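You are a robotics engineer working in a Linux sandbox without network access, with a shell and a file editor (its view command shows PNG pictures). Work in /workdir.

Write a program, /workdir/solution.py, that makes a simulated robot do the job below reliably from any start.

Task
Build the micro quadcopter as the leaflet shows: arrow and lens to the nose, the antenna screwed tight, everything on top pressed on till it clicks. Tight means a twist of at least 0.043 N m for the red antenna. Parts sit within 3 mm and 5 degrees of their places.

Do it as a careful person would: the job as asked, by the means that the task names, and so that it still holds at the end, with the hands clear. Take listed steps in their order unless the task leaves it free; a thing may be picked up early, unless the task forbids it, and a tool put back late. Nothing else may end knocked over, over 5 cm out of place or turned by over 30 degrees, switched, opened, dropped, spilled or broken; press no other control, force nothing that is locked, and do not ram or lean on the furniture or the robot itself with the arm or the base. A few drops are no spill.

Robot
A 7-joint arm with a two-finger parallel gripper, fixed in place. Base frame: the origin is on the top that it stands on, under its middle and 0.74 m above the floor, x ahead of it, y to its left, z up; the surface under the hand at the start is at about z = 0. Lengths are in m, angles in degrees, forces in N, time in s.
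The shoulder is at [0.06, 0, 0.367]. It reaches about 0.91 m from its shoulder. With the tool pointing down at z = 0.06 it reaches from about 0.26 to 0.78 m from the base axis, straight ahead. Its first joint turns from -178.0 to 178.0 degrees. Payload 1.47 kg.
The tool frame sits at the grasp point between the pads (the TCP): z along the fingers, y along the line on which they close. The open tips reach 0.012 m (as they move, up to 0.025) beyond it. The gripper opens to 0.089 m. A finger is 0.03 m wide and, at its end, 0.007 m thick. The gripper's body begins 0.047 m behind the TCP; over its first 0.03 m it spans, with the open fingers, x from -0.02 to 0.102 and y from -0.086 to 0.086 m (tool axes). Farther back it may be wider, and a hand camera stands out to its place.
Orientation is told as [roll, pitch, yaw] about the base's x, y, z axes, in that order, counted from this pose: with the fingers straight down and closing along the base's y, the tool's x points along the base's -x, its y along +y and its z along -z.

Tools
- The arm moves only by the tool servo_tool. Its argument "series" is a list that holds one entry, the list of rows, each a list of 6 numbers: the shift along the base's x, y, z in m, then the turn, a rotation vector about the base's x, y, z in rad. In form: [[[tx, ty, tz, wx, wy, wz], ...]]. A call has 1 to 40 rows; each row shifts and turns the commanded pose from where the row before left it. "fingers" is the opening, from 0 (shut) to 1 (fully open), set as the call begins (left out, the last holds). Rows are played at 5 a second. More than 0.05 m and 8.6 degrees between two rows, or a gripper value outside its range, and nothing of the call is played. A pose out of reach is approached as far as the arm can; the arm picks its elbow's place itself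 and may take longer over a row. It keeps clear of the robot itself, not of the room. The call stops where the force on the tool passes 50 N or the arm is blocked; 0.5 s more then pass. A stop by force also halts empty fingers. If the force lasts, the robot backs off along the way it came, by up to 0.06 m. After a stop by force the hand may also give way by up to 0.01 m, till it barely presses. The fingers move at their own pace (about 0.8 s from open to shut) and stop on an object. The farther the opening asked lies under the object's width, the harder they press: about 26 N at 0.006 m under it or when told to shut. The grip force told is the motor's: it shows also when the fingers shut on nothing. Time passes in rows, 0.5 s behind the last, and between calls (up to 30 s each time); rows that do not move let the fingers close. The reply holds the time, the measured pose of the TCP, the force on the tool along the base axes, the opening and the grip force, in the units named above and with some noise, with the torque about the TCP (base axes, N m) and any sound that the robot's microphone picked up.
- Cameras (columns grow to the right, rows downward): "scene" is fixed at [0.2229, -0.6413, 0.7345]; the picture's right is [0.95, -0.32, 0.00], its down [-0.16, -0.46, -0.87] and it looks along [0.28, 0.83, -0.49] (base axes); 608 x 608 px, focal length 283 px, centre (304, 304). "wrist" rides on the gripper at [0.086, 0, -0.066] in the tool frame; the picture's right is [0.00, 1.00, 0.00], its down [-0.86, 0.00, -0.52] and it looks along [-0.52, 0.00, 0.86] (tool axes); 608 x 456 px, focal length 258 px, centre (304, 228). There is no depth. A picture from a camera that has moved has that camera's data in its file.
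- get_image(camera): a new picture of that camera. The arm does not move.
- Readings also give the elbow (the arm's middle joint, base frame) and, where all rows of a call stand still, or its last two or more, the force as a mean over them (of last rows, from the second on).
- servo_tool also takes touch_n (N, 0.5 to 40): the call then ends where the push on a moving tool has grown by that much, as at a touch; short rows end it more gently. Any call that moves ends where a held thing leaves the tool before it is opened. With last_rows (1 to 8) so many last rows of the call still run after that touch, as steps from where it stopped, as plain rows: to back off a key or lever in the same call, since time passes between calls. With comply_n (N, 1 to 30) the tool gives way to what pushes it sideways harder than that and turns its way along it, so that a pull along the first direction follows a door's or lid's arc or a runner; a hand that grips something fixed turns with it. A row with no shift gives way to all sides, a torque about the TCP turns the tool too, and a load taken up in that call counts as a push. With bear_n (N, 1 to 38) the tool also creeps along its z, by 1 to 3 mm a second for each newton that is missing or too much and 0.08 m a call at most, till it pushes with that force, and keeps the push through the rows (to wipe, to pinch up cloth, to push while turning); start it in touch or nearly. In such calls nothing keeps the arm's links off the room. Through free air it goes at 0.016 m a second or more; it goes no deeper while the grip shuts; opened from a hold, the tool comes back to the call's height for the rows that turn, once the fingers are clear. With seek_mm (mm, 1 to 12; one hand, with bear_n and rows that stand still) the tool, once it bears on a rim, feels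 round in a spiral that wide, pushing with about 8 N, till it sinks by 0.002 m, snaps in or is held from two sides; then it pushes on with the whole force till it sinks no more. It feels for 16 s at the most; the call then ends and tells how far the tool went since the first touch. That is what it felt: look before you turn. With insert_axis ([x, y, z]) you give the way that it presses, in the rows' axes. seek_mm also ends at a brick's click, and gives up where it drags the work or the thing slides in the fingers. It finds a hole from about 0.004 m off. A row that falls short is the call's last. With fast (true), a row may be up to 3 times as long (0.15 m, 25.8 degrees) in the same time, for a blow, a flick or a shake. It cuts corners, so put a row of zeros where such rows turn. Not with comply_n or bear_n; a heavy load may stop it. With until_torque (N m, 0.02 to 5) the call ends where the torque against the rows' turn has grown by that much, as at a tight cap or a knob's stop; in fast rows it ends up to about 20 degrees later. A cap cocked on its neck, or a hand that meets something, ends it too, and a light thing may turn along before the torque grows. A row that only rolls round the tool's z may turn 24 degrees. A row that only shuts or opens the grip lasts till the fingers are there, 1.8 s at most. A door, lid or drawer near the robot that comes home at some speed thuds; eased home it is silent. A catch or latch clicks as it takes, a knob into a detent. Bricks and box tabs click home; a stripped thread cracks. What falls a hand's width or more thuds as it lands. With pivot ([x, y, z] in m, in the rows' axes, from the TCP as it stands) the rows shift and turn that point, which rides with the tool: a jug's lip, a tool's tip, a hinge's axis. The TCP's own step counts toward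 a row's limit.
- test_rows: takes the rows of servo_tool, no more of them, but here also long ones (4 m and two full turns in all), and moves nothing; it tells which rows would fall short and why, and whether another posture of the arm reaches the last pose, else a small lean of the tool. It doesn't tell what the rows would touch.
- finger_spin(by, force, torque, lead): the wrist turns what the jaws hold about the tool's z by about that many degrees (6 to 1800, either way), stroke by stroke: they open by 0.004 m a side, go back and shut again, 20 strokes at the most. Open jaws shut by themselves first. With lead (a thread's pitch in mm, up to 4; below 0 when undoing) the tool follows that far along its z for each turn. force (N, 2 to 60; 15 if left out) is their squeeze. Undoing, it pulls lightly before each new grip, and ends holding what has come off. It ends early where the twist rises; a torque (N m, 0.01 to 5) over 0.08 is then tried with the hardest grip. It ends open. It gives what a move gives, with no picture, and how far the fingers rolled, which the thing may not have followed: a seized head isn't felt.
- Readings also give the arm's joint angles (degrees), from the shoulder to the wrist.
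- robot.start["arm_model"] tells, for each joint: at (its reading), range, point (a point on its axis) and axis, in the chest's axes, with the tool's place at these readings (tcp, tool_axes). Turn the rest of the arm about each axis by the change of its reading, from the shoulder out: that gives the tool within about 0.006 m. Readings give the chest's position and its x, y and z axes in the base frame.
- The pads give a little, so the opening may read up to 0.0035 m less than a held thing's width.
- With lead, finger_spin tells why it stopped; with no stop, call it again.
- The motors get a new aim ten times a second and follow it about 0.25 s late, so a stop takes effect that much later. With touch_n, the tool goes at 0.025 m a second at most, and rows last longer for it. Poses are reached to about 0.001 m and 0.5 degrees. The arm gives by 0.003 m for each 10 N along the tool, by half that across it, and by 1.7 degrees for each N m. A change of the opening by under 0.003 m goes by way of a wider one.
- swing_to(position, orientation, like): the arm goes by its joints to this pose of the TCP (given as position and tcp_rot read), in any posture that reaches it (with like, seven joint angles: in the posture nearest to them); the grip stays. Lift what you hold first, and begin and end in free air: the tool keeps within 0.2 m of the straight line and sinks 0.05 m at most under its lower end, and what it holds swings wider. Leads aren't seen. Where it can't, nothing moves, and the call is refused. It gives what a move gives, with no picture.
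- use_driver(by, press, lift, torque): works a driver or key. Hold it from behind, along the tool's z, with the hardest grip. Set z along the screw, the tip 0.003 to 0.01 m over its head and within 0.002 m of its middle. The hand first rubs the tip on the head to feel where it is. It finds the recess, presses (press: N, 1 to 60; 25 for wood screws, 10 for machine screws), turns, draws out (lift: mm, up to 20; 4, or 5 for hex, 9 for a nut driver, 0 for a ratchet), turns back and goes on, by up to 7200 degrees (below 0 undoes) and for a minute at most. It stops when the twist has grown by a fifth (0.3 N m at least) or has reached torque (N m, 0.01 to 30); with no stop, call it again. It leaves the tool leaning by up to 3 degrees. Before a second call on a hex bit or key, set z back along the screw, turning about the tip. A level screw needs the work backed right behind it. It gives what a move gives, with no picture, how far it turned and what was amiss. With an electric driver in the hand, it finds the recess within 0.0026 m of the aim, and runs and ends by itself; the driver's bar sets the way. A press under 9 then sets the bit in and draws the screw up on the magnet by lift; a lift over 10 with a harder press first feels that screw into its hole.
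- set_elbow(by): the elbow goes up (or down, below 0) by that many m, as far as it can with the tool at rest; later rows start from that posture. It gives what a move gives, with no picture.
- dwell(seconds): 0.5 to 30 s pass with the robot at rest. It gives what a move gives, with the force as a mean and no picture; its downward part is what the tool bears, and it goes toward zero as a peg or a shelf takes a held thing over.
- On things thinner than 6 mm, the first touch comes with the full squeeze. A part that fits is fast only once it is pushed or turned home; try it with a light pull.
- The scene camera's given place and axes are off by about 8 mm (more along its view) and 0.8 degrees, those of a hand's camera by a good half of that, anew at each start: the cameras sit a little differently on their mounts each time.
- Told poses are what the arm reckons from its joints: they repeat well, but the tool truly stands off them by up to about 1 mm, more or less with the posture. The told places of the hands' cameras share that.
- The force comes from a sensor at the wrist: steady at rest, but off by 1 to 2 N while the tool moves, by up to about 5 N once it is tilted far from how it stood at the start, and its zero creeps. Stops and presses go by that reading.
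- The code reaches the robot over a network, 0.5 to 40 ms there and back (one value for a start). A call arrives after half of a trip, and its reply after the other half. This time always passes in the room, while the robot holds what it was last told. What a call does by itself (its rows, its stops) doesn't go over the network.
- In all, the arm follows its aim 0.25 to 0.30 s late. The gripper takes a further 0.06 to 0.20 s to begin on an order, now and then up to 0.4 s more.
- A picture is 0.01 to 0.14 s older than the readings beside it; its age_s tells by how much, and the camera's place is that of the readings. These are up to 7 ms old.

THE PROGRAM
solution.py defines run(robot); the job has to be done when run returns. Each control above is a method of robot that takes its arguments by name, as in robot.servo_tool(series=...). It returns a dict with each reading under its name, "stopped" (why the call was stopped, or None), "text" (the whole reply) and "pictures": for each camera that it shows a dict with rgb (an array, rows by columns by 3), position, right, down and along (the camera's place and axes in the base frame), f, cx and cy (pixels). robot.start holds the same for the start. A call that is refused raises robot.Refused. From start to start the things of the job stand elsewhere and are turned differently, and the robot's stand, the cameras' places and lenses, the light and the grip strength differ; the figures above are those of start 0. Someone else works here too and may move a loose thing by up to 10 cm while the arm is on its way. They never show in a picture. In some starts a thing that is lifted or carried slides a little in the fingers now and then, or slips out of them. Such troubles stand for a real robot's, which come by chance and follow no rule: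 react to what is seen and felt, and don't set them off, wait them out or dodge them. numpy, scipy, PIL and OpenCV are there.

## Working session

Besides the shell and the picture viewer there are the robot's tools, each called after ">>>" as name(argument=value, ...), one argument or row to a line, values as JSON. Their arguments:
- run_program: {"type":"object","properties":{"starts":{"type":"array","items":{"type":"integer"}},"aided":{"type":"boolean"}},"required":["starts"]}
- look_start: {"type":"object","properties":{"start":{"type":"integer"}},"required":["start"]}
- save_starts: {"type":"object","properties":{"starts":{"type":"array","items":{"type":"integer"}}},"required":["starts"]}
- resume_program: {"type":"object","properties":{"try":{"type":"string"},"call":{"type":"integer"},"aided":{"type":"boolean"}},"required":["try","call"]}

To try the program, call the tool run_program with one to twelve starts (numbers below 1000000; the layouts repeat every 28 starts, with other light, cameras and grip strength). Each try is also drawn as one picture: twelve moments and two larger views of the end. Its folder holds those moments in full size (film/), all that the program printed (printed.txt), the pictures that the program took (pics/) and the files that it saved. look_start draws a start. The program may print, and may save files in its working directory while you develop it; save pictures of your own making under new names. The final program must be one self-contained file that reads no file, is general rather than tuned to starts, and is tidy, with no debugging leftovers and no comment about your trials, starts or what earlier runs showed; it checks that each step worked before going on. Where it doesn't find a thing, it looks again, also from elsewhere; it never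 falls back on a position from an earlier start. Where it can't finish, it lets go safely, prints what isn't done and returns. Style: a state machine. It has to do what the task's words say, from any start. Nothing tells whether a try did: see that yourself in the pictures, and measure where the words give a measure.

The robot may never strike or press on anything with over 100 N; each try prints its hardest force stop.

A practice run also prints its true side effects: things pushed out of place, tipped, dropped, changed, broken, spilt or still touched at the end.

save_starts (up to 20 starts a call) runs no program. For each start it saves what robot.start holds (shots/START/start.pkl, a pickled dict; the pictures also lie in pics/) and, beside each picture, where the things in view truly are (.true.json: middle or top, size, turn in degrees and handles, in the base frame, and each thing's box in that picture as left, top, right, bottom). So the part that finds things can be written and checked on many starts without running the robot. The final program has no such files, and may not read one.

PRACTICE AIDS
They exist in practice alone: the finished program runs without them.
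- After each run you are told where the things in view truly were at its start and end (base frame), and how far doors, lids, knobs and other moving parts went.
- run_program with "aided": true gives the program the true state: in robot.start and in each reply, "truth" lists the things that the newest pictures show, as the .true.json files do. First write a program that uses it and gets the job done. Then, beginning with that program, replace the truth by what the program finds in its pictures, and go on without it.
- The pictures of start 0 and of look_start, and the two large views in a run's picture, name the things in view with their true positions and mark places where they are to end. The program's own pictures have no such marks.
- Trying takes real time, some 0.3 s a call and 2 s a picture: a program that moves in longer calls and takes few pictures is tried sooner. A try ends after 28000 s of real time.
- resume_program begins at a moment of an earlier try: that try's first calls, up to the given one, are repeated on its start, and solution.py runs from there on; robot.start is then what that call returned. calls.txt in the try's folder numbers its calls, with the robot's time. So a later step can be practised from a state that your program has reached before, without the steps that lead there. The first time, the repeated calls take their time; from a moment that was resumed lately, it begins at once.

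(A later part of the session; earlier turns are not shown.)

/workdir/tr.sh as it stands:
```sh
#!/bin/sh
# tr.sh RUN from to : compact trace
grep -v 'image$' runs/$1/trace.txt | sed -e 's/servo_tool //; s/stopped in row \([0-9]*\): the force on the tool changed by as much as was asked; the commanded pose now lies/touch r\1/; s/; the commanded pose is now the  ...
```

```bash
cd /workdir; cat src/i_builder.py
```

```text
# ----------------------------------------------------------------------------------- state machine

NEAR, WIDE = .175, .33
TWIST, THREAD_MM = .058, .7
ENGAGED = .003
MOST_TRIES = 24
ROCKING = MM * np.array([(0, 0, 1.5), (3, 0, 1.5), (-3, 0, 1.5), (0, 3, 1.5), (0, -3, 1.5)])
NUDGES = MM * np.array([(0, 0, 0), (0, 0, 0), (1.3, 0, 0), (-1.3, 0, 0), (0, 1, 0), (0, -1, 0)])


class State(Enum):
    FIND_FRAME = auto()
    REFIND_FRAME = auto()
    SURVEY = auto()
    CHOOSE = auto()
    INSPECT = auto()
    GRIP = auto()
    SEAT = auto()
    PRESS = auto()
    SCREW = auto()
    CHECK = auto()
    REFASTEN = auto()
    UNFASTEN = auto()
    SET_DOWN = auto()
    FIND_FALLEN = auto()
    FINISH = auto()


class Slip(Setback):
    """The held part has left the fingers."""


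class Builder:
    """Each state is the method of the same name, which returns the state to go to."""

    def __init__(self, robot):
        self.robot, self.arm = robot, Arm(robot)
        self.steps = list(leaflet_steps())   # those that are still to do
        self.room = self.item = self.plan = None
        self.hold = None       # the held part's pose in the tool's frame
        self.views = []        # the latest pictures of the part in hand
        self.failed = []       # the tool poses of grips that didn't work
        self.tries = self.surveys = 0
        self.snaps = 0         # the snaps heard before the fingers last closed on a part
        self.tight = False     # whether the antenna has taken the full twist
        self.jolted = False    # whether the hand has worked on the build since the frame was last seen in place
        self.clearing = False  # whether the part in hand is only taken out of another one's way
        self.lost_catches = 0  # those that have let go and could not be closed again

    def run(self, state=State.FIND_FRAME):
        while state is not State.FINISH and self.tries <= MOST_TRIES:
            try:
                state = getattr(self, state.name.lower())()
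            except (Setback, self.robot.Refused) as trouble:
                print(f'{state.name}: {trouble}')
                state = self.recover(trouble)
        self.finish()

    def recover(self, trouble):
        self.tries += 1
        if self.room is None:
            return State.FIND_FRAME
        if isinstance(trouble, Slip):
            return State.FIND_FALLEN
        return State.CHOOSE if self.hold is None else State.SET_DOWN

    @property
    def step(self):
        return self.steps[0]

    @property
    def clicked(self):
        return self.arm.snaps > self.snaps

    @property
    def open_catches(self):
        due = sum(item.kind.joint is Joint.CATCH for item in self.room.built)
        return due - self.arm.snaps + len(self.arm.pops)

    def needed(self, kind):
        return sum(step.kind is kind for step in self.steps)

    def due(self, item):
        """Whether a part is to go on now."""
        return not self.clearing and any(step.kind is item.kind for step in self.steps[:1])

    def step_of(self, item, steps):
        """The one of these steps on whose seat a part is."""
        return min((step for step in steps if step.kind is item.kind),
                   key=lambda step: apart(self.room.frame @ step.seat, item.pose)[0])

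    def planner(self):
        return Planner(self.arm, self.room, self.item)

    # moves

    def move(self, poses, stride=.04, **options):
        """Follows the poses and returns why that was stopped, if it was. Notices a part that slips out."""
        stopped = self.arm.follow(poses, stride, **options)
        if self.hold is not None and ('left the tool' in str(stopped) or self.arm.opening < self.plan.width - .006):
            self.item.pose, self.hold = self.arm.tool @ self.hold, None
            raise Slip(f'the {self.item.kind.name} slipped out of the fingers')
        return stopped

    def rise(self, height, stride=.01, **options):
        return self.move([shift(height * Z) @ self.arm.tool], stride, **options)

    def take_route(self, goals, opening=None):
        """Goes to the first of the goals to which there is a clear way; returns whether there was one."""
        planner = Planner(self.arm, self.room, self.item if self.hold is not None else None)
        options = {} if opening is None else {'fingers': opening / FULL_OPENING}
        for goal in goals:
            way = planner.route(goal, max(opening or 0, self.arm.opening), self.hold)
            if way:
                if self.move(way, **options):
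                    self.rise(.03, touch_n=10)
                    raise Setback('the arm was stopped on its way')
                return True
        return False

    def travel(self, goals, opening=None):
        if self.arm.contortion > 35:
            self.arm.raise_elbow()
        if self.arm.contortion > 50:
            self.straighten()
        goals = list(islice(goals, 6))
        if not self.take_route(goals, opening):
            self.rise(.03, touch_n=5)
            if not self.take_route(goals, opening):
                raise Setback('no clear way')

    def straighten(self):
        """Lifts the hand high over the frame, where the arm can swing back into its usual posture."""
        turns = sorted(range(-150, 151, 60), key=lambda turned: abs(turned - heading(self.arm.tool)))
        if not self.take_route(map(self.room.perch, turns)):
            self.rise(max(.3 - self.arm.tool[2, 3], .01), .02, touch_n=5)
        self.arm.swing(self.room.perch())

    def arrive(self, goal, stride, touch):
        """Goes straight to goal, feeling its way; returns how far short of it the tool came to rest."""
        for _ in range(2):
            if self.move([goal], stride, touch_n=touch) or apart(self.arm.tool, goal)[0] < 1.2 * MM:
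                break
        return apart(self.arm.tool, goal)[0]

    def close_on_part(self):
        """Takes the planned grip from where the hand waits."""
        item, plan = self.item, self.plan
        tool = item.pose @ plan.tool
        if self.arm.objection([tool]):
            raise Setback(f'the arm does not reach the {item.kind.name}')
        self.snaps = self.arm.snaps
        self.jolted |= self.room.on_build(item.centre)
        arrived = self.arrive(tool, .005, 4) < .003
        if arrived:
            self.arm.set_opening(0)
        if not arrived or abs(self.arm.opening - plan.width) > max(.3 * plan.width * plan.askew, .0035):
            self.arm.set_opening(plan.opening)
            self.move([shift(plan.way) @ tool], .01)
            raise Setback(f'the fingers missed the {item.kind.name}')
        if plan.askew:
            plan.width = min(plan.width, self.arm.opening)
        off = inverse(self.arm.tool) @ tool
        self.hold = shift(-origin(off)[1] * Y) @ off @ inverse(plan.tool)

    def grip_seated(self):
        self.plan = next(self.planner().grips(self.item, slant_cost), None)
        if self.plan is None:
            raise Setback(f'there is no grip on the seated {self.item.kind.name}')
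        self.arm.set_opening(self.plan.opening)
        self.travel([shift(self.plan.way) @ self.item.pose @ self.plan.tool])
        self.close_on_part()

    def height_over(self, seat):
        return (self.arm.tool @ self.hold)[2, 3] - (self.room.frame @ seat)[2, 3]

    def push(self, seat, most):
        """Pushes the held part down in short steps, giving way sideways, until it clicks or the push is at most."""
        unloaded = self.arm.force
        for _ in range(40):
            push = self.arm.force - unloaded
            if self.clicked or push[2] > (most if self.height_over(seat) < .0045 else min(most, 10)):
                break
            self.arm.urge(MM * np.r_[.1 * push[:2], -.7])
        if push[2] > 3.5:
            self.arm.urge(origin(self.arm.tool) - origin(self.arm.aim))

    def let_go(self, opening, way):
        self.item.pose, self.hold = self.arm.tool @ self.hold, None
        self.arm.set_opening(opening)
        self.move([shift(way) @ self.arm.tool], .01)

    # looking

    def look_at(self, target, distance, earlier=()):
        self.travel(self.planner().viewpoints(target, distance, earlier), FULL_OPENING)
        return self.arm.look()

    def look_around(self, target, distance, count):
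        views = []
        for _ in range(count):
            views.append(self.look_at(target, distance, views))
        return views

    def look_over(self):
        """Pictures of the whole work place, taken from other places each time."""
        self.item, views = None, []
        shifts = [(0, -.07, .05), (.07, .05, -.11), (-.06, -.14, 0)]
        along, *across = shifts[self.surveys % len(shifts)]
        self.surveys += 1
        for k, x in enumerate(np.linspace(-.28, .28, 5) + along):
            target = origin(self.room.jig @ shift((x, across[k % 2], -.01)))
            with suppress(Setback):
                views.append(self.look_at(target, WIDE, views[-1:] if self.surveys > 1 else ()))
        return views

    def discover(self, views):
        for kind in dict.fromkeys(step.kind for step in self.steps):
            self.room.discover(kind, self.needed(kind), views)

    def measure_hold(self, view):
        """Fits the held part in the picture; returns how far it has moved in the fingers, and turned."""
        guesses = [self.hold, inverse(self.plan.held)] if self.plan.askew else [self.hold]
        hold, score = best_fit(fit_in_hand(self.item.kind.shape, view, guess) for guess in guesses)
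        moved, turned = apart(self.hold, hold)
        if score < (MATCH / 2 if moved < 1.5 * MM else MATCH - .12):
            raise Setback(f'the {self.item.kind.name} is not in the fingers as it should be')
        self.hold = hold
        return moved, turned

    def measure_frame(self, view):
        room = self.room
        hiding = room.build()[1:] + [(self.item.kind.shape, view.tool @ self.hold)]
        frame, score = polish(room.frame_shape, [Sight(view, hiding)], room.frame,
                              (.001, .001, .0002, .0003, .0003, .01), (4, 2.5, 1.5, 1.5))
        if score > MATCH - .15:
            room.move_frame(shift((room.frame[2, 3] - frame[2, 3]) * Z) @ frame)

    # states

    def find_frame(self):
        pictures = self.robot.start['pictures']
        if self.tries:
            side = turn(Z, [45, -45, 0, 90, -90][self.tries % 5])
            self.arm.swing(side @ shift((.5, 0, .42)) @ turn(Z, 180) @ FINGERS_DOWN)
            pictures = {name: self.robot.get_image(camera=name)['pictures'][name] for name in pictures}
        room = Room(find_board([View(p, camera_pose(p), 0, np.eye(4)) for p in pictures.values()]))
        self.arm.set_opening(FULL_OPENING)
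        self.arm.swing(room.perch())
        self.arm.balance_white(room.frame)
        top = self.arm.look()
        if room.find_frame(top) < MATCH / 2:
            raise Setback('the frame is not in the picture')
        self.room = room
        try:
            wide = [top] + self.look_over()
            room.find_leaflet(wide)
            near = self.look_around(origin(room.frame) + .01 * Z, NEAR + .01, 3)
            mount, score = room.fit_frame(near, wide)
            if score < MATCH:
                raise Setback('the pictures of the frame disagree')
        except Setback:
            self.room = None
            raise
        self.arm.mount, self.tries = mount, 0
        room.find_leaflet(wide)
        self.discover(wide + near[:1])
        return State.CHOOSE

    def refind_frame(self):
        self.item, views = None, []
        for _ in range(4):
            views.append(self.look_at(origin(self.room.frame) + .01 * Z, NEAR + .01, views))
            if len(views) > 1 and self.room.follow_frame(views[-2:]):
                self.jolted = False
                self.discover(views)
                return State.CHOOSE
        print('The frame has left its nest.')
        return State.FINISH

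    def survey(self):
        self.tries += 2
        self.discover(self.look_over())
        return State.CHOOSE

    def choose(self):
        self.clearing = False
        if self.jolted:
            return State.REFIND_FRAME
        if self.arm.pops and self.open_catches > self.lost_catches:
            return State.REFASTEN
        if not self.steps:
            return State.FINISH
        items = self.room.strays() or [item for item in self.room.loose if item.kind is self.step.kind]
        self.item = max(items, key=lambda item: item.score - item.trouble, default=None)
        return State.INSPECT if items else State.SURVEY

    def inspect(self):
        room, item = self.room, self.item
        self.views = views = []
        fits = [(item.pose, 0)]
        with suppress(Setback):
            views.append(self.look_at(item.centre, NEAR))
            for _ in range(3):
                views.append(self.look_at(item.centre, NEAR, views))
                fits = room.identify(item.kind, room.sights(views, item.centre, item), item.centre, [item.pose])
                if fits[0][1] < MATCH / 2 or not item.kind.in_doubt(fits):
                    break
        found = fits[0][1] > MATCH
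        if found:
            (item.pose, item.score), item.near = fits[0], True
        else:
            room.dismiss(item)
        room.refresh(views, item)
        self.discover(views)
        if not found:
            raise Setback(f'the {item.kind.name} is not where it was seen')
        return State.GRIP if self.clearing or item in (room.strays() or [item]) else State.CHOOSE

    def grip(self):
        room, item = self.room, self.item
        self.clearing |= any(stray is not item for stray in room.strays())
        self.plan = plan = self.planner().grip_for(self.step if self.due(item) else None, self.failed)
        if plan is None:
            return self.make_room()
        self.failed.append(item.pose @ plan.tool)
        item.trouble += .2
        self.arm.set_opening(plan.opening)
        self.travel([shift(plan.way) @ item.pose @ plan.tool])
        if not room.confirm(item, self.arm.look(), self.views):
            raise Setback(f'the {item.kind.name} has been moved')
        self.close_on_part()
        self.failed.pop()
        if self.clicked:
            self.let_go(plan.opening, plan.way)
            return State.CHECK
        if item.kind.joint is Joint.THREAD and apart(room.frame @ self.step.seat, item.pose)[0] < item.kind.lead:
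            return State.SCREW
        self.move([shift(plan.lift) @ item.pose @ plan.tool], .01)
        self.measure_hold(self.arm.look())
        return State.SEAT if plan.direct else State.SET_DOWN

    def make_room(self):
        """Turns to the part that is nearest to one that can't be gripped. If that is seated, it comes off again."""
        room, blocked = self.room, self.item
        blocked.trouble += .2
        self.item = room.hindrance(blocked) if self.due(blocked) or blocked in room.strays() else None
        if self.item is None:
            raise Setback(f'there is no grip on the {blocked.kind.name}')
        self.tries += 1
        self.clearing = True
        return State.INSPECT if self.item in room.loose else State.UNFASTEN

    def unfasten(self):
        """Takes a seated duct off. It is rocked until its catch lets go, or it would lift the frame as well."""
        room, item, pops = self.room, self.item, len(self.arm.pops)
        item.trouble += .5
        self.grip_seated()
        seated, tool = item.pose, self.arm.tool
        for rocking in ROCKING:
            if len(self.arm.pops) == pops:
                self.move([shift(rocking) @ tool], .001, touch_n=8)
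        if len(self.arm.pops) == pops:
            self.move([tool], .001, touch_n=8)
            self.let_go(self.plan.opening, self.plan.way)
            item.pose = seated
            raise Setback(f'the {item.kind.name} does not come off')
        undone = self.step_of(item, leaflet_steps())
        self.steps = [step for step in leaflet_steps() if step in self.steps or step is undone]
        room.built.remove(item)
        room.loose.append(item)
        self.move(shift([ROCKING[0], STANDOFF * Z]) @ tool, .004)
        return State.SET_DOWN

    def seat(self):
        kind, width = self.step.kind, self.plan.width
        choice = self.planner().seat_for(self.step, inverse(self.hold), width, -1.5 * MM)
        if choice is None:
            raise Setback(f'the {kind.name} cannot go to its seat as it is held')
        seat, way = choice

        def above(height):
            return shift(height * Z) @ self.room.frame @ seat @ inverse(self.hold)

        self.jolted = True
        self.travel([above(kind.lead + .012)])
        for nudge in NUDGES:
            view = self.arm.look()
            moved, turned = self.measure_hold(view)
            if moved > .003 or turned > 6:
                self.tries += 1
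                return State.SEAT
            self.measure_frame(view)
            nudge = shift(self.arm.tool[:3, :3] @ nudge * (1, 1, 0))
            self.arrive(nudge @ above(kind.lead + .002), .004, 3)
            self.move([nudge @ above(-MM if kind.joint is Joint.THREAD else ENGAGED)], .001, touch_n=3)
            entered = self.height_over(seat) < kind.lead - 1.5 * MM
            if kind.joint is Joint.THREAD:
                if entered:
                    return State.SCREW
            elif self.fasten(seat) if kind.push else entered:
                self.let_go(width + RELEASE, way)
                return State.CHECK if kind.push or self.clicked else State.PRESS
            self.rise(kind.lead + .012 - self.height_over(seat), .006)
        raise Setback(f'the {kind.name} does not go onto its seat')

    def fasten(self, seat):
        """Pushes the held part home. One that jams just short of it is let fall straight, and pushed again."""
        kind = self.item.kind
        self.push(seat, kind.push)
        engaged = self.height_over(seat) < ENGAGED
        if kind.joint is Joint.PINS:
            return engaged
        if engaged and not self.clicked:
            self.arm.set_opening(self.plan.width + RELEASE)
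            self.arm.set_opening(0)
            self.push(seat, kind.push)
        return self.clicked

    def press(self):
        """Presses a part that lies on its seat home with the shut fingertips, which leaves it free to settle."""
        top = self.room.frame @ self.step.seat @ shift(self.item.kind.shape.corners[:, 2].max() * Z)
        tools = top @ turn(Z, [90, -90]) @ FINGERS_DOWN @ shift(-fingertip(0) * Z)
        tool = tools[strain(tools).argmin()]
        self.arm.set_opening(0)
        self.travel([shift(.015 * Z) @ tool])
        if not self.move([shift(.004 * Z) @ tool], .004, touch_n=3):
            self.move([shift(-.006 * Z) @ tool], .0007, touch_n=8)
        self.rise(STANDOFF)
        return State.CHECK

    def screw(self):
        """Starts the thread without letting go, then spins the antenna on until it has twice taken the twist."""
        stud, grip_height = origin(self.room.frame @ self.step.seat), self.arm.tool[2, 3]
        turns = np.arange(10, 140, 10)
        self.move(shift(stud - np.outer(turns / 360, THREAD_MM * MM * Z)) @ turn(Z, -turns) @ shift(-stud)
                  @ self.arm.tool, until_torque=1.5 * TWIST)
        self.let_go(self.plan.width + 1.5 * RELEASE, 0 * Z)
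        stops = 0
        for degrees in (540, 720, 360, 360, 360, 360, 360):
            self.move([shift([*stud[:2], grip_height]) @ turn(Z, yaw(self.arm.tool)) @ FINGERS_DOWN], .002, touch_n=3)
            stopped = str(self.arm.spin(degrees, torque=TWIST, lead=THREAD_MM, force=15))
            if 'hold nothing' in stopped:
                raise Slip('the antenna has fallen off its stud')
            stops = stops + 1 if 'twist' in stopped else 0
            if stops == 2:
                break
        self.tight = stops == 2
        self.rise(STANDOFF)
        return State.CHECK

    def check(self):
        room, item = self.room, self.item
        step = self.step_of(item, self.steps)
        seats = room.frame @ step.seats
        item.pose = seats[apart(seats, item.pose)[1].argmin()]
        fast = self.tight if item.kind.joint is Joint.THREAD else self.clicked
        seated = (room.on_seat(item, [self.arm.look()], fast)
                  or room.on_seat(item, self.look_around(item.centre, NEAR, 2), fast))
        if not seated or not (fast or item.kind.joint is Joint.PINS):
            raise Setback(f'the {item.kind.name} is not fast on its seat')
        self.steps.remove(step)
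        room.loose.remove(item)
        room.built.append(item)
        self.item, self.failed, self.tries, self.jolted = None, [], 0, False
        return State.CHOOSE

    def refasten(self):
        """Grips and lightly presses the parts around the place where a catch let go, until one clicks."""
        suspects = [item for item in self.room.built if item.kind.joint is Joint.CATCH]
        for self.item in sorted(suspects, key=lambda item: norm(item.centre - self.arm.pops[-1]))[:5]:
            seated = self.item.pose
            with suppress(Setback):
                self.grip_seated()
                self.push(inverse(self.room.frame) @ seated, 4)
                self.let_go(self.plan.opening, self.plan.way)
            self.item.pose = seated
            if self.open_catches <= self.lost_catches:
                return State.CHOOSE
        self.lost_catches += 1
        return State.CHOOSE

    def set_down(self):
        self.tries += 1
        for _ in range(3):
            tool, way = self.planner().rest_for(inverse(self.hold), self.plan.width)
            self.travel([shift(.025 * Z) @ tool])
            moved = turned = 0
            with suppress(Setback):
                moved, turned = self.measure_hold(self.arm.look())
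            if moved < 1.5 * MM and turned < 1.5:
                break
        if not self.move([shift(.003 * Z) @ tool], .004, touch_n=3):
            self.move([shift(-.001 * Z) @ tool], .001, touch_n=2)
        self.let_go(self.plan.width + 2 * RELEASE, way)
        self.item.near, self.failed = False, []
        return State.INSPECT if self.due(self.item) and not self.jolted else State.CHOOSE

    def find_fallen(self):
        below = self.item.centre
        below[2] = self.room.ground_height(below) + .01
        self.room.loose.remove(self.item)
        self.item, self.failed = None, []
        self.rise(.03, touch_n=5)
        self.discover(self.look_around(below, (NEAR + WIDE) / 2, 2))
        return State.CHOOSE

    def finish(self):
        if self.hold is not None:
            with suppress(Setback, self.robot.Refused):
                self.set_down()
        if self.hold is not None:
            with suppress(Setback):
                self.rise(-self.arm.tool[2, 3], .003, touch_n=3)
                self.let_go(self.plan.width + RELEASE, STANDOFF * Z)
        if self.room:
            with suppress(Setback, self.robot.Refused):
                self.item = None
                self.travel(self.planner().viewpoints(origin(self.room.frame), WIDE, ()), FULL_OPENING)
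        undone = [step.kind.name for step in self.steps] + ['a catch that has let go'] * self.lost_catches
        print(f'Not done: {", ".join(undone)}.' if undone else 'The quadcopter is built.')


def run(robot):
    Builder(robot).run()
```

```bash
cd /workdir; cat src/e_arm.py; cat tmp/m5.py; cat tmp/g1.py; cat tmp/m2.py; cat dev/lg.py
```

```text
# --------------------------------------------------------------------------------------------- arm

def tool_pose(reading):
    rotation = Rotation.from_euler('xyz', reading['tcp_rot'], degrees=True)
    return pose(rotation.as_matrix(), reading['position']) @ FINGERS_DOWN


def camera_pose(picture):
    rotation = Rotation.from_matrix(np.transpose([picture['right'], picture['down'], picture['along']]))
    return pose(rotation.as_matrix(), picture['position'])


class Kinematics:
    """The arm's geometry, for many postures at once."""
    # The joint ranges that keep off the stops, and off the stretched elbow and wrist: at rest, and in passing.
    EASY = np.array([[-165, 165], [-100, 105], [-60, 60], [31, 170], [-130, 130], [7, 165], [-160, 160]])
    PASSING = np.array([[-170, 170], [-105, 110], [-60, 60], [28, 174], [-140, 140], [3, 170], [-172, 172]])

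    def __init__(self, start):
        model, chest = start['arm_model'], pose(np.transpose(start['chest axes']), start['chest position'])
        self.joints, self.tool = np.array(model['at']), tool_pose(start)
        self.points, self.axes = transform(chest, model['point']), unit(model['axis'] @ chest[:3, :3].T)

    def forward(self, joints):
        """The tool's pose, and a point on each joint's axis with that axis."""
        moved, points, axes = pose(position=np.zeros((len(joints), 3))), [], []
        for point, axis, angles in zip(self.points, self.axes, (joints - self.joints).T):
            points.append(transform(moved, point[None])[:, 0])
            axes.append(moved[:, :3, :3] @ axis)
            moved = moved @ shift(point) @ turn(axis, angles) @ shift(-point)
        return moved @ self.tool, np.stack(points, 1), np.stack(axes, 1)

    def solve(self, tools, limits=EASY):
        """Joint angles for each tool pose, with the elbow up, and whether they reach it within the limits."""
        wrists = origin(tools) - .2 * tools[:, :3, 2] - self.points[0]
        joints = np.tile([0., 10, 0, 100, 0, 70, 0], (len(tools), 1))
        joints[:, 0] = np.degrees(np.arctan2(wrists[:, 1], wrists[:, 0]))
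        twist = inverse(self.forward(joints)[0]) @ tools
        joints[:, 6] = np.degrees(np.arctan2(twist[:, 1, 0] - twist[:, 0, 1], twist[:, 0, 0] + twist[:, 1, 1]))
        for _ in range(16):
            reached, points, axes = self.forward(joints)
            error = difference(reached, tools) * (1, 1, 1, .3, .3, .3)
            jacobian = np.concatenate([np.cross(axes, origin(reached)[:, None] - points), .3 * axes], -1)
            damped = np.swapaxes(jacobian, 1, 2) @ jacobian + 1e-4 * np.eye(6)
            step = np.degrees(jacobian @ np.linalg.solve(damped, error[..., None]))[..., 0]
            joints += step / np.maximum(abs(step).max(1, keepdims=True) / 25, 1)
        joints[:, 6] = (joints[:, 6] + 180) % 360 - 180
        inside = ((joints > limits[:, 0]) & (joints < limits[:, 1])).all(1)
        return joints, inside & (norm(error, axis=1) < MM)


class Arm:
    """The robot's controls in terms of poses."""

    def __init__(self, robot):
        self.robot, self.reading, self.kinematics = robot, robot.start, Kinematics(robot.start)
        self.mount = self.told_mount = inverse(self.tool) @ camera_pose(robot.start['pictures']['wrist'])
        self.gains = 1
        self.aim = self.tool    # where the rows so far have led: the measured pose without its scatter
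        self.snaps = 0          # how many catches were heard taking hold
        self.pops = []          # where the tool was each time that one was heard letting go

    @property
    def tool(self):
        return tool_pose(self.reading)

    @property
    def opening(self):
        return float(np.clip(self.reading['grip_width'], 0, FULL_OPENING))

    @property
    def force(self):
        return np.array(self.reading['force'])

    @property
    def contortion(self):
        """By how many degrees a joint has drifted from the posture that the plans reckon with."""
        return abs(self.reading['joint angles'] - self.kinematics.solve(self.tool[None])[0][0]).max()

    def listen(self, reply):
        sounds = str(reply.get('heard'))
        self.snaps += sounds.count('snap')
        self.pops += [origin(self.tool)] * sounds.count('pop')
        return reply

    def look(self):
        picture = self.listen(self.robot.get_image(camera='wrist'))['pictures']['wrist']
        tool = pose((camera_pose(picture) @ inverse(self.told_mount))[:3, :3], origin(self.tool))
        return View(picture, tool, self.opening, self.mount, self.gains)

    def balance_white(self, frame):
        """Sets the gains that give the board around the frame its usual colour."""
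        self.gains = 1
        view = self.look()
        points = transform(frame, grid(np.linspace(-.25, .25, 40), np.linspace(-.11, .11, 20), [-.008]))
        rgb = view.sample(view.project(points))[view.shows(points)] + 1
        self.gains = np.array([.85, 1, 1]) / np.median(rgb / rgb[:, 1:2], axis=0)

    @staticmethod
    def rows(poses, stride=.04):
        """The rows that lead through these poses."""
        steps = difference(poses[:-1], poses[1:])
        counts = np.maximum(norm(steps[:, :3], axis=1) / stride, np.degrees(norm(steps[:, 3:], axis=1)) / 8)
        counts = counts.astype(int) + 1
        return np.repeat(steps / counts[:, None], counts, axis=0)

    def objection(self, poses):
        """What the robot itself has against a way that begins at the tool and leads through these poses."""
        rows = difference(np.array([self.aim, *poses[:-1]]), np.array(poses))
        return self.robot.test_rows(series=[rows.tolist()]).get('would fall short')

    def play(self, rows, **options):
        """Returns why the rows were stopped, or None."""
        for first in range(0, len(rows), 40):
            self.reading = self.robot.servo_tool(series=[rows[first:first + 40].tolist()], **options)
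            if self.listen(self.reading)['stopped']:
                self.aim = self.tool
                return self.reading['stopped']
        return None

    def follow(self, poses, stride=.04, **options):
        """Moves freely through the poses. Returns why that was stopped, or None."""
        stopped = self.play(self.rows(np.array([self.aim, *poses]), stride), **options)
        if not stopped:
            off, turned = apart(poses[-1], self.tool)
            drift = difference(poses[-1], self.tool) * (.3 if off < .003 and turned < 2 else 1)
            self.aim = advance(poses[-1], drift)
        return stopped

    def urge(self, offset):
        """Shifts the aim by one short step, against something that may hold the tool back."""
        self.aim = shift(offset) @ self.aim
        self.play(np.r_[offset, 0, 0, 0][None])

    def set_opening(self, opening):
        self.play(np.zeros((1, 6)), fingers=float(np.clip(opening / FULL_OPENING, 0, 1)))

    def raise_elbow(self):
        with suppress(self.robot.Refused):
            self.reading = self.listen(self.robot.set_elbow(by=.3))
            self.aim = self.tool

    def swing(self, tool):
        joints = self.kinematics.solve(tool[None])[0][0]
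        angles = Rotation.from_matrix((tool @ FINGERS_DOWN)[:3, :3]).as_euler('xyz', degrees=True)
        self.reading = self.listen(self.robot.swing_to(position=origin(tool).tolist(), orientation=angles.tolist(),
                                                       like=joints.tolist()))
        self.aim = self.tool

    def spin(self, degrees, **options):
        """Returns why the turning was stopped, or None."""
        self.reading = self.listen(self.robot.finger_spin(by=degrees, **options))
        self.aim = self.tool
        return self.reading['stopped']
import sys,os; sys.path.insert(0,'/workdir/dev')
from lg import *
kinds={s.kind.name:s.kind for s in leaflet_steps()}
rows=[]
for d in sorted(sum([glob.glob(f'/workdir/runs/{p}_start*') for p in sys.argv[1:]],[])):
    name=os.path.basename(d); L=Log(name); tr=open(d+'/trace.txt').read().split('\n== ')
    blocks=[b for b in tr if b.split(' ')[0] in [s.name.lower() for s in State] or b.startswith('== ')]
    assert len(blocks)==len(L.states),(len(blocks),len(L.states))
    for k,(e,b) in enumerate(zip(L.states,blocks)):
        if e[1]!='grip' or 'grip_for' not in b or 'None' in b.split('grip_for')[1][:14] or 'been moved' in b or k+1>=len(L.states): continue
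        s=L.states[k+1][3]; plan=s['plan']; nm,ps,*_=e[3]['room']['loose'][e[3]['item']]; kind=kinds[nm]
        found=None
        for j,p in enumerate([*kind.pinches,*kind.nips]):
            dd=abs(p.tools-plan['held']).max((1,2))
            if dd.min()<1e-6: found=j,dd.argmin(),p; break
        if not found: continue
        j,i,p=found
        n=len(p.tools); per=len(np.unique(p.costs.round(6)))
        out='missed' if 'missed' in b else 'slip0' if 'slipped' in b else 'hold?' if 'as it should' in b else 'slip1' if 'slipped' in blocks[k+1] else 'ok'
        tips=plan['held']@shift(fingertip(plan['width'])*Z)
        rows.append((nm.split()[-1],j,round(float(p.costs[i]-p.costs.min()),2),round(float(angle_between(ps[:3,2],Z))),round(float(lean(plan['held']))),round(float(lean(ps@plan['tool']))),apart(plan['tool'],plan['held'])[1]>1,plan['direct'],out,name,e[2]))
pickle.dump(rows,open('tmp/grips.pkl','wb'))
from collections import Counter,defaultdict
G=defaultdict(Counter)
for r in rows: G[r[0],r[1]][r[8]]+=1
for k in sorted(G): print(k,dict(G[k]))
print('kind pinch extra tilt slant lean askew direct')
for r in sorted(rows):
    if r[0]=='propeller' and r[1]>1 or r[8] in('missed','slip0','hold?'): print(*r)
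import sys; sys.path.insert(0,'/workdir/dev')
from lg import *
for a in sys.argv[1:]:
    name,n=a.split(':'); L=Log(name); b=L.builder(int(n),'grip'); t=time.time()
    g=b.planner().grip_for(b.step,[]); print(a,fmt(b.item.pose),'%.1fs'%(time.time()-t), g and (g.direct,g.width,g.opening,origin(g.tool)*1e3,lean(b.item.pose@g.tool),g.way,g.askew))
    h=b.room.hindrance(b.item); print('  hindrance',h and (h.kind.name,fmt(h.pose)))
import sys; sys.path.insert(0,'/workdir/dev')
from lg import *
L=Log(sys.argv[1]); a,b=map(int,sys.argv[2:4])
ims=[]
for n in [k for k in L.v if a<=k<=b]:
    v=L.view(n); B=L.builder(n-1)
    h=[e for e in L.e if e[0]=='hold' and e[1]==n]
    p=origin(v.tool@shift(.015*Z)) if h else B.item.centre
    ims.append(zoom(v,p,.09,400,label=str(n),gamma=.7))
montage(ims,cols=4)
import sys,time,pickle,glob,re; sys.path.insert(0,'/workdir/dev')
import importlib, prog
from prog import *
from mont import montage
from off import overlay, text
from PIL import Image
exec(open('/workdir/dev/trace.py').read())
np.set_printoptions(precision=2,suppress=True,linewidth=160)
class Fake:
    Refused=type('Refused',(Exception,),{})
    def __init__(s,start): s.start=start
    def test_rows(s,**k): return {}
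class Log:
    def __init__(s,name):
        s.dir=sorted(glob.glob(f'/workdir/runs/{name}'))[0]; s.e=[]
        with open(s.dir+'/log.pkl','rb') as f:
            while True:
                try: s.e.append(pickle.load(f))
                except EOFError: break
        s.start=s.e[0][1]
        s.v={e[1]:e for e in s.e if e[0]=='view'}
        s.states=[e for e in s.e if e[0]=='state']
        fs=sorted(glob.glob(s.dir+'/pics/*_wrist.png'),key=lambda f:int(f.split('/')[-1].split('_')[0]))
        s.files=dict(zip(list(s.v)[::-1],fs[::-1]))
    def rgb(s,n): return np.array(Image.open(s.files[n]).convert('RGB'))
    def view(s,n,mount=None):
        _,n,tool,op,m,gains,f,c=s.v[n]
        return View(dict(f=f,cx=c[0],cy=c[1],rgb=s.rgb(n)),tool,op,m if mount is None else mount,gains)
    def views(s,a,b,mount=None): return [s.view(n,mount) for n in s.v if a<=n<=b]
    def state(s,n,name=None):
        return [e for e in s.states if e[2]<=n and (name is None or e[1]==name)][-1]
    def builder(s,n,name=None):
        e=s.state(n,name); b=Builder(Fake(s.start)); _restore(b,e[3]); T=e[3]['tool']
        b.arm.reading=dict(s.start,position=origin(T),tcp_rot=Rotation.from_matrix((T@FINGERS_DOWN)[:3,:3]).as_euler('xyz',degrees=True),grip_width=e[3]['opening'])
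        return b
fmt=_fmt
def whole(v,bodies=(),scale=1,gamma=.75,label=None):
    im=cv2.resize((255*np.clip(v.rgb/255.,0,1)**gamma).astype(np.uint8),None,fx=scale,fy=scale,interpolation=cv2.INTER_CUBIC)
    for shape,T in bodies:
        o,_,local=Sight(v).features(shape,T[None],True); P=transform(local,o[...,:3])[0]
        for p in v.pixels(P[P[:,2]>.02])*scale: cv2.circle(im,(int(p[0]),int(p[1])),0,(255,0,255),-1)
    im=im[::-1,::-1].copy()
    return text(im,label) if label else im
def zoom(v,point,size=.12,out=400,bodies=(),gamma=.75,label=None):
    loc=transform(inverse(v.camera),np.array(point)[None])[0]; c=v.pixels(loc); w=size*v.focal/max(loc[2],.05); s=out/w
    A=np.array([[s,0,out/2-s*(c[0]-.5)],[0,s,out/2-s*(c[1]-.5)]])
    im=cv2.warpAffine(v.rgb,A,(out,out),flags=cv2.INTER_CUBIC); im=(255*np.clip(im/255.,0,1)**gamma).astype(np.uint8)
    for shape,T in bodies:
        o,_,local=Sight(v).features(shape,T[None],True); P=transform(local,o[...,:3])[0]
        for p in (v.pixels(P[P[:,2]>.02])-c)*s+out/2: cv2.circle(im,(int(round(p[0])),int(round(p[1]))),1,(255,0,255),-1)
    im=im[::-1,::-1].copy()
    return text(im,label) if label else im
def flat(v,T,cx,cy,size,z=0,out=600,step=.01,gamma=.75):
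    g=(np.arange(out)-out/2+.5)*size/out; Xg,Yg=np.meshgrid(g+cx,cy-g)
    P=transform(T,np.stack([Xg,Yg,Xg*0+z],-1)); im=v.sample(v.project(P),method=cv2.INTER_CUBIC)
    im=(255*np.clip(im/255.,0,1)**gamma).astype(np.uint8).copy()
    for x in np.arange(np.ceil((cx-size/2)/step),np.floor((cx+size/2)/step)+1)*step:
        for y in np.arange(np.ceil((cy-size/2)/step),np.floor((cy+size/2)/step)+1)*step:
            cv2.drawMarker(im,(int((x-cx)/size*out+out/2),int((cy-y)/size*out+out/2)),(255,0,255) if round(x/step)%5 or round(y/step)%5 else (0,255,0),cv2.MARKER_CROSS,3)
    return im
```

```bash
cd /workdir; export OMP_NUM_THREADS=1 OPENBLAS_NUM_THREADS=1; python tmp/m5.py 031 035 042; cat src/b_models.py
```

```text
('antenna', 0) {'ok': 43, 'slip0': 1}
('battery', 0) {'ok': 33, 'slip1': 2, 'slip0': 1, 'missed': 1}
('battery', 1) {'ok': 10}
('camera', 0) {'ok': 42, 'slip1': 2}
('camera', 1) {'ok': 1}
('controller', 0) {'ok': 32, 'slip1': 1}
('controller', 1) {'ok': 1}
('controller', 2) {'ok': 1}
('controller', 3) {'ok': 2, 'slip1': 1}
('controller', 4) {'ok': 7}
('cover', 0) {'ok': 36}
('cover', 1) {'ok': 6, 'missed': 1}
('cover', 3) {'ok': 1}
('duct', 0) {'ok': 146, 'slip1': 5, 'missed': 1}
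('propeller', 0) {'ok': 126, 'missed': 5, 'slip1': 3}
('propeller', 2) {'ok': 13, 'missed': 4, 'slip1': 1}
('propeller', 3) {'ok': 4}
('propeller', 4) {'ok': 1}
('propeller', 5) {'ok': 9, 'slip0': 1, 'missed': 3}
kind pinch extra tilt slant lean askew direct
antenna 0 0.0 0 0 0 False True slip0 035_start85 152
battery 0 0.0 0 0 0 False True missed 035_start91 206
battery 0 0.0 0 0 0 False True slip0 031_start84 198
cover 1 0.96 30 50 28 True False missed 042_start116 121
duct 0 0.0 0 10 10 False True missed 035_start86 280
propeller 0 0.0 0 0 0 False True missed 031_start76 481
propeller 0 0.0 0 10 10 False True missed 042_start116 513
propeller 0 0.0 0 10 10 False True missed 042_start116 541
propeller 0 0.2 0 10 10 False True missed 031_start88 445
propeller 0 0.2 0 10 10 False True missed 042_start116 527
propeller 2 0.0 0 0 0 False True missed 031_start83 393
propeller 2 0.0 0 0 0 False True missed 031_start83 467
propeller 2 0.0 0 0 0 False True missed 042_start116 555
propeller 2 0.0 0 0 0 False True ok 031_start83 481
propeller 2 0.0 0 0 0 False True ok 031_start88 469
propeller 2 0.0 0 10 10 False True ok 035_start90 368
propeller 2 0.2 0 20 20 False True ok 035_start95 311
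propeller 2 0.2 0 20 20 False True ok 035_start95 342
propeller 2 0.2 0 40 40 False True ok 035_start86 402
propeller 2 0.56 0 10 10 False True missed 035_start85 395
propeller 2 0.56 0 10 10 False True ok 031_start88 552
propeller 2 0.56 0 10 10 False True ok 031_start94 372
propeller 2 0.56 0 10 10 False True slip1 031_start83 407
propeller 2 0.56 0 20 20 False True ok 031_start76 392
propeller 2 0.56 0 20 20 False True ok 042_start104 382
propeller 2 0.56 0 40 40 False True ok 035_start91 410
propeller 2 0.56 0 40 40 False True ok 035_start99 362
propeller 2 0.87 0 10 10 False True ok 035_start91 462
propeller 3 0.2 180 140 40 False False ok 042_start101 451
propeller 3 0.56 90 90 0 False False ok 042_start101 473
propeller 3 0.76 90 90 0 False False ok 031_start83 546
propeller 3 0.96 0 0 0 False False ok 042_start102 34
propeller 4 0.1 91 90 4 False False ok 031_start83 524
propeller 5 0.0 0 20 20 False True ok 035_start91 487
propeller 5 0.56 0 10 10 False True ok 035_start89 396
propeller 5 0.87 0 30 30 False True missed 042_start105 449
propeller 5 0.87 0 30 30 False True ok 031_start77 388
propeller 5 0.87 0 30 30 False True slip0 042_start105 427
propeller 5 0.87 0 40 40 False True missed 042_start105 493
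propeller 5 0.87 0 40 40 False True missed 042_start105 593
propeller 5 0.87 0 40 40 False True ok 035_start90 422
propeller 5 0.87 89 90 5 False False ok 042_start104 409
propeller 5 0.87 89 90 5 False False ok 042_start116 570
propeller 5 0.87 89 90 7 False False ok 031_start94 461
propeller 5 0.87 90 90 7 False False ok 035_start96 372
propeller 5 0.87 92 90 6 False False ok 031_start76 426


# ------------------------------------------------------------------------------------------ models
# A part's origin is the middle of its underside. The frame's nose is at -y, its tail at +y.

MOTORS = grid([-50, 50], [-42, 42])
BLADE_PITCH = 23


def jig_shape():
    """The rim of the frame's nest, and the pin on the board."""
    rim = mirrored(box(63.5, 68, -65, 65, 0, 8)) + mirrored(box(-68, 68, 60.5, 65, 0, 8), Y)
    return painted('black', *rim, cylinder(4, -8, 0, (-123, 112)))


def frame_shape():
    under, deck = 8.6, 11.1
    solids = painted('black', plate(17.9, 30.4, 5, under, deck), plate(11.9, 58, 4, under, deck))
    for motor in MOTORS:
        root = np.sign(motor) * (8, 12.2)
        side = unit(motor - root)[::-1] * (3.7, -3.7)
        arm = prism([root + side, root - side, motor - side, motor + side], under, deck)
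        pad, leg = cylinder(10.3, under, deck, motor), cylinder(6.7, 0, 17.4, motor)
        bell, shaft = cylinder(6.7, 17.4, 25.3, motor), cylinder(1.2, 25.3, 32.2, motor, 6)
        pin = cylinder(.8, deck, 20.6, np.sign(motor) * 12.75, 6)
        solids += painted('black', arm, pad, leg) + painted('yellow', bell) + painted('white', shaft, pin)
    cradle = mirrored(box(9.9, 11.1, -10.2, 10.2, deck, 15.8)) + mirrored(box(-11.1, 11.1, 9, 10.2, deck, 15.8), Y)
    posts = mirrored(cylinder(2, deck, 24, (0, 24.5), 8), Y)
    stud = cylinder(3, 17.5, 22.1, (0, 47), 12), cylinder(3.9, deck, 17.5, (0, 47), 12)
    return (solids + painted('red', *[wall - 46.4 * Y for wall in cradle]) + painted('white', *posts)
            + painted('yellow', *stud))


def controller_shape():
    grommets = [cylinder(3, 0, 7.3, at, 12) for at in grid([-12.8, 12.8], [-12.8, 12.8])]
    chip, plugs = box(-7.9, 7.9, -7.9, 7.9, 5, 13.6), mirrored(box(11.6, 15.8, -3.8, 3.8, 5, 7.9))
    arrow = prism([(-6.5, 5.3), (6.5, 5.3), (0, -7.5)], 13.6, 13.8)
    return (painted('circuit', plate(16.3, 16.3, 3, 3, 5)) + painted('blue', *grommets) + painted('black', chip)
            + painted('white', arrow, *plugs))


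def camera_shape():
    lens = cylinder(5.4, -18.2, -8.3, (0, 12.3))[:, [0, 2, 1]]
    return painted('blue', bevelled(9.3, 8.3, 19.2, .7)) + painted('black', lens)


def cover_shape():
    roof = box(-19.2, 19.2, -20.5, 20.5, 17.8, 19.5), box(-10.9, 10.9, -31.4, 31.4, 17.8, 19.5)
    skirts, rails = mirrored(box(17.8, 19.2, -19.8, 19.8, 4.1, 17.8)), mirrored(box(9.2, 10.9, -20, 20, 19.5, 25.2))
    legs = mirrored(cylinder(4.4, 0, 17.8, (0, 24.6), 12), Y)
    stops = mirrored(box(-5.7, 5.7, 29.8, 31.4, 19.5, 23.2), Y)
    return painted('yellow', *roof, *skirts, *rails, *legs, *stops)


def battery_shape():
    return painted('purple', bevelled(8.3, 28.6, 19.2, 1.3)) + painted('label', box(-5.4, 5.4, -13, 22.8, 19.2, 19.3))


def antenna_shape():
    head, stem = lathe([(7.8, 41.1), (8.7, 42), (8.7, 58.3), (7.8, 59.2)]), cylinder(1.6, 11, 41.1, sides=8)
    nut = cylinder(5, 0, 8.5, sides=12), cylinder(3.6, 8.5, 11, sides=12)
    return painted('red', head) + painted('black', stem) + painted('yellow', *nut)


def duct_shape():
    wall, collar = tube(26.8, 29, 0, 21.8, 24), tube(7.8, 10.6, 0, 5.8, 12)
    spokes = transform(turn(Z, [0, 120, 240]), box(-1.3, 1.3, 10.1, 27.3, 0, 2.4))
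    return painted('shaded', *wall, *collar, *spokes)


def propeller_shape(colour, sense):
    hub, bore = lathe([(5.7, 0), (5.7, 11.2), (3.9, 12.5)]), cylinder(1.8, -.1, 0, sides=8)
    blade = transform(turn(X, sense * BLADE_PITCH), prism(circle(1, 16) * (9.6, 4.8), -.3, .3)) + (15, 0, 3.6)
    return painted(colour, hub, blade, blade * (-1, -1, 1)) + painted('black', bore)
```

```bash
cd /workdir; ./tr.sh runs/042_start116 480 600 220
```

```text
grep: runs/runs/042_start116/trace.txt: No such file or directory
```

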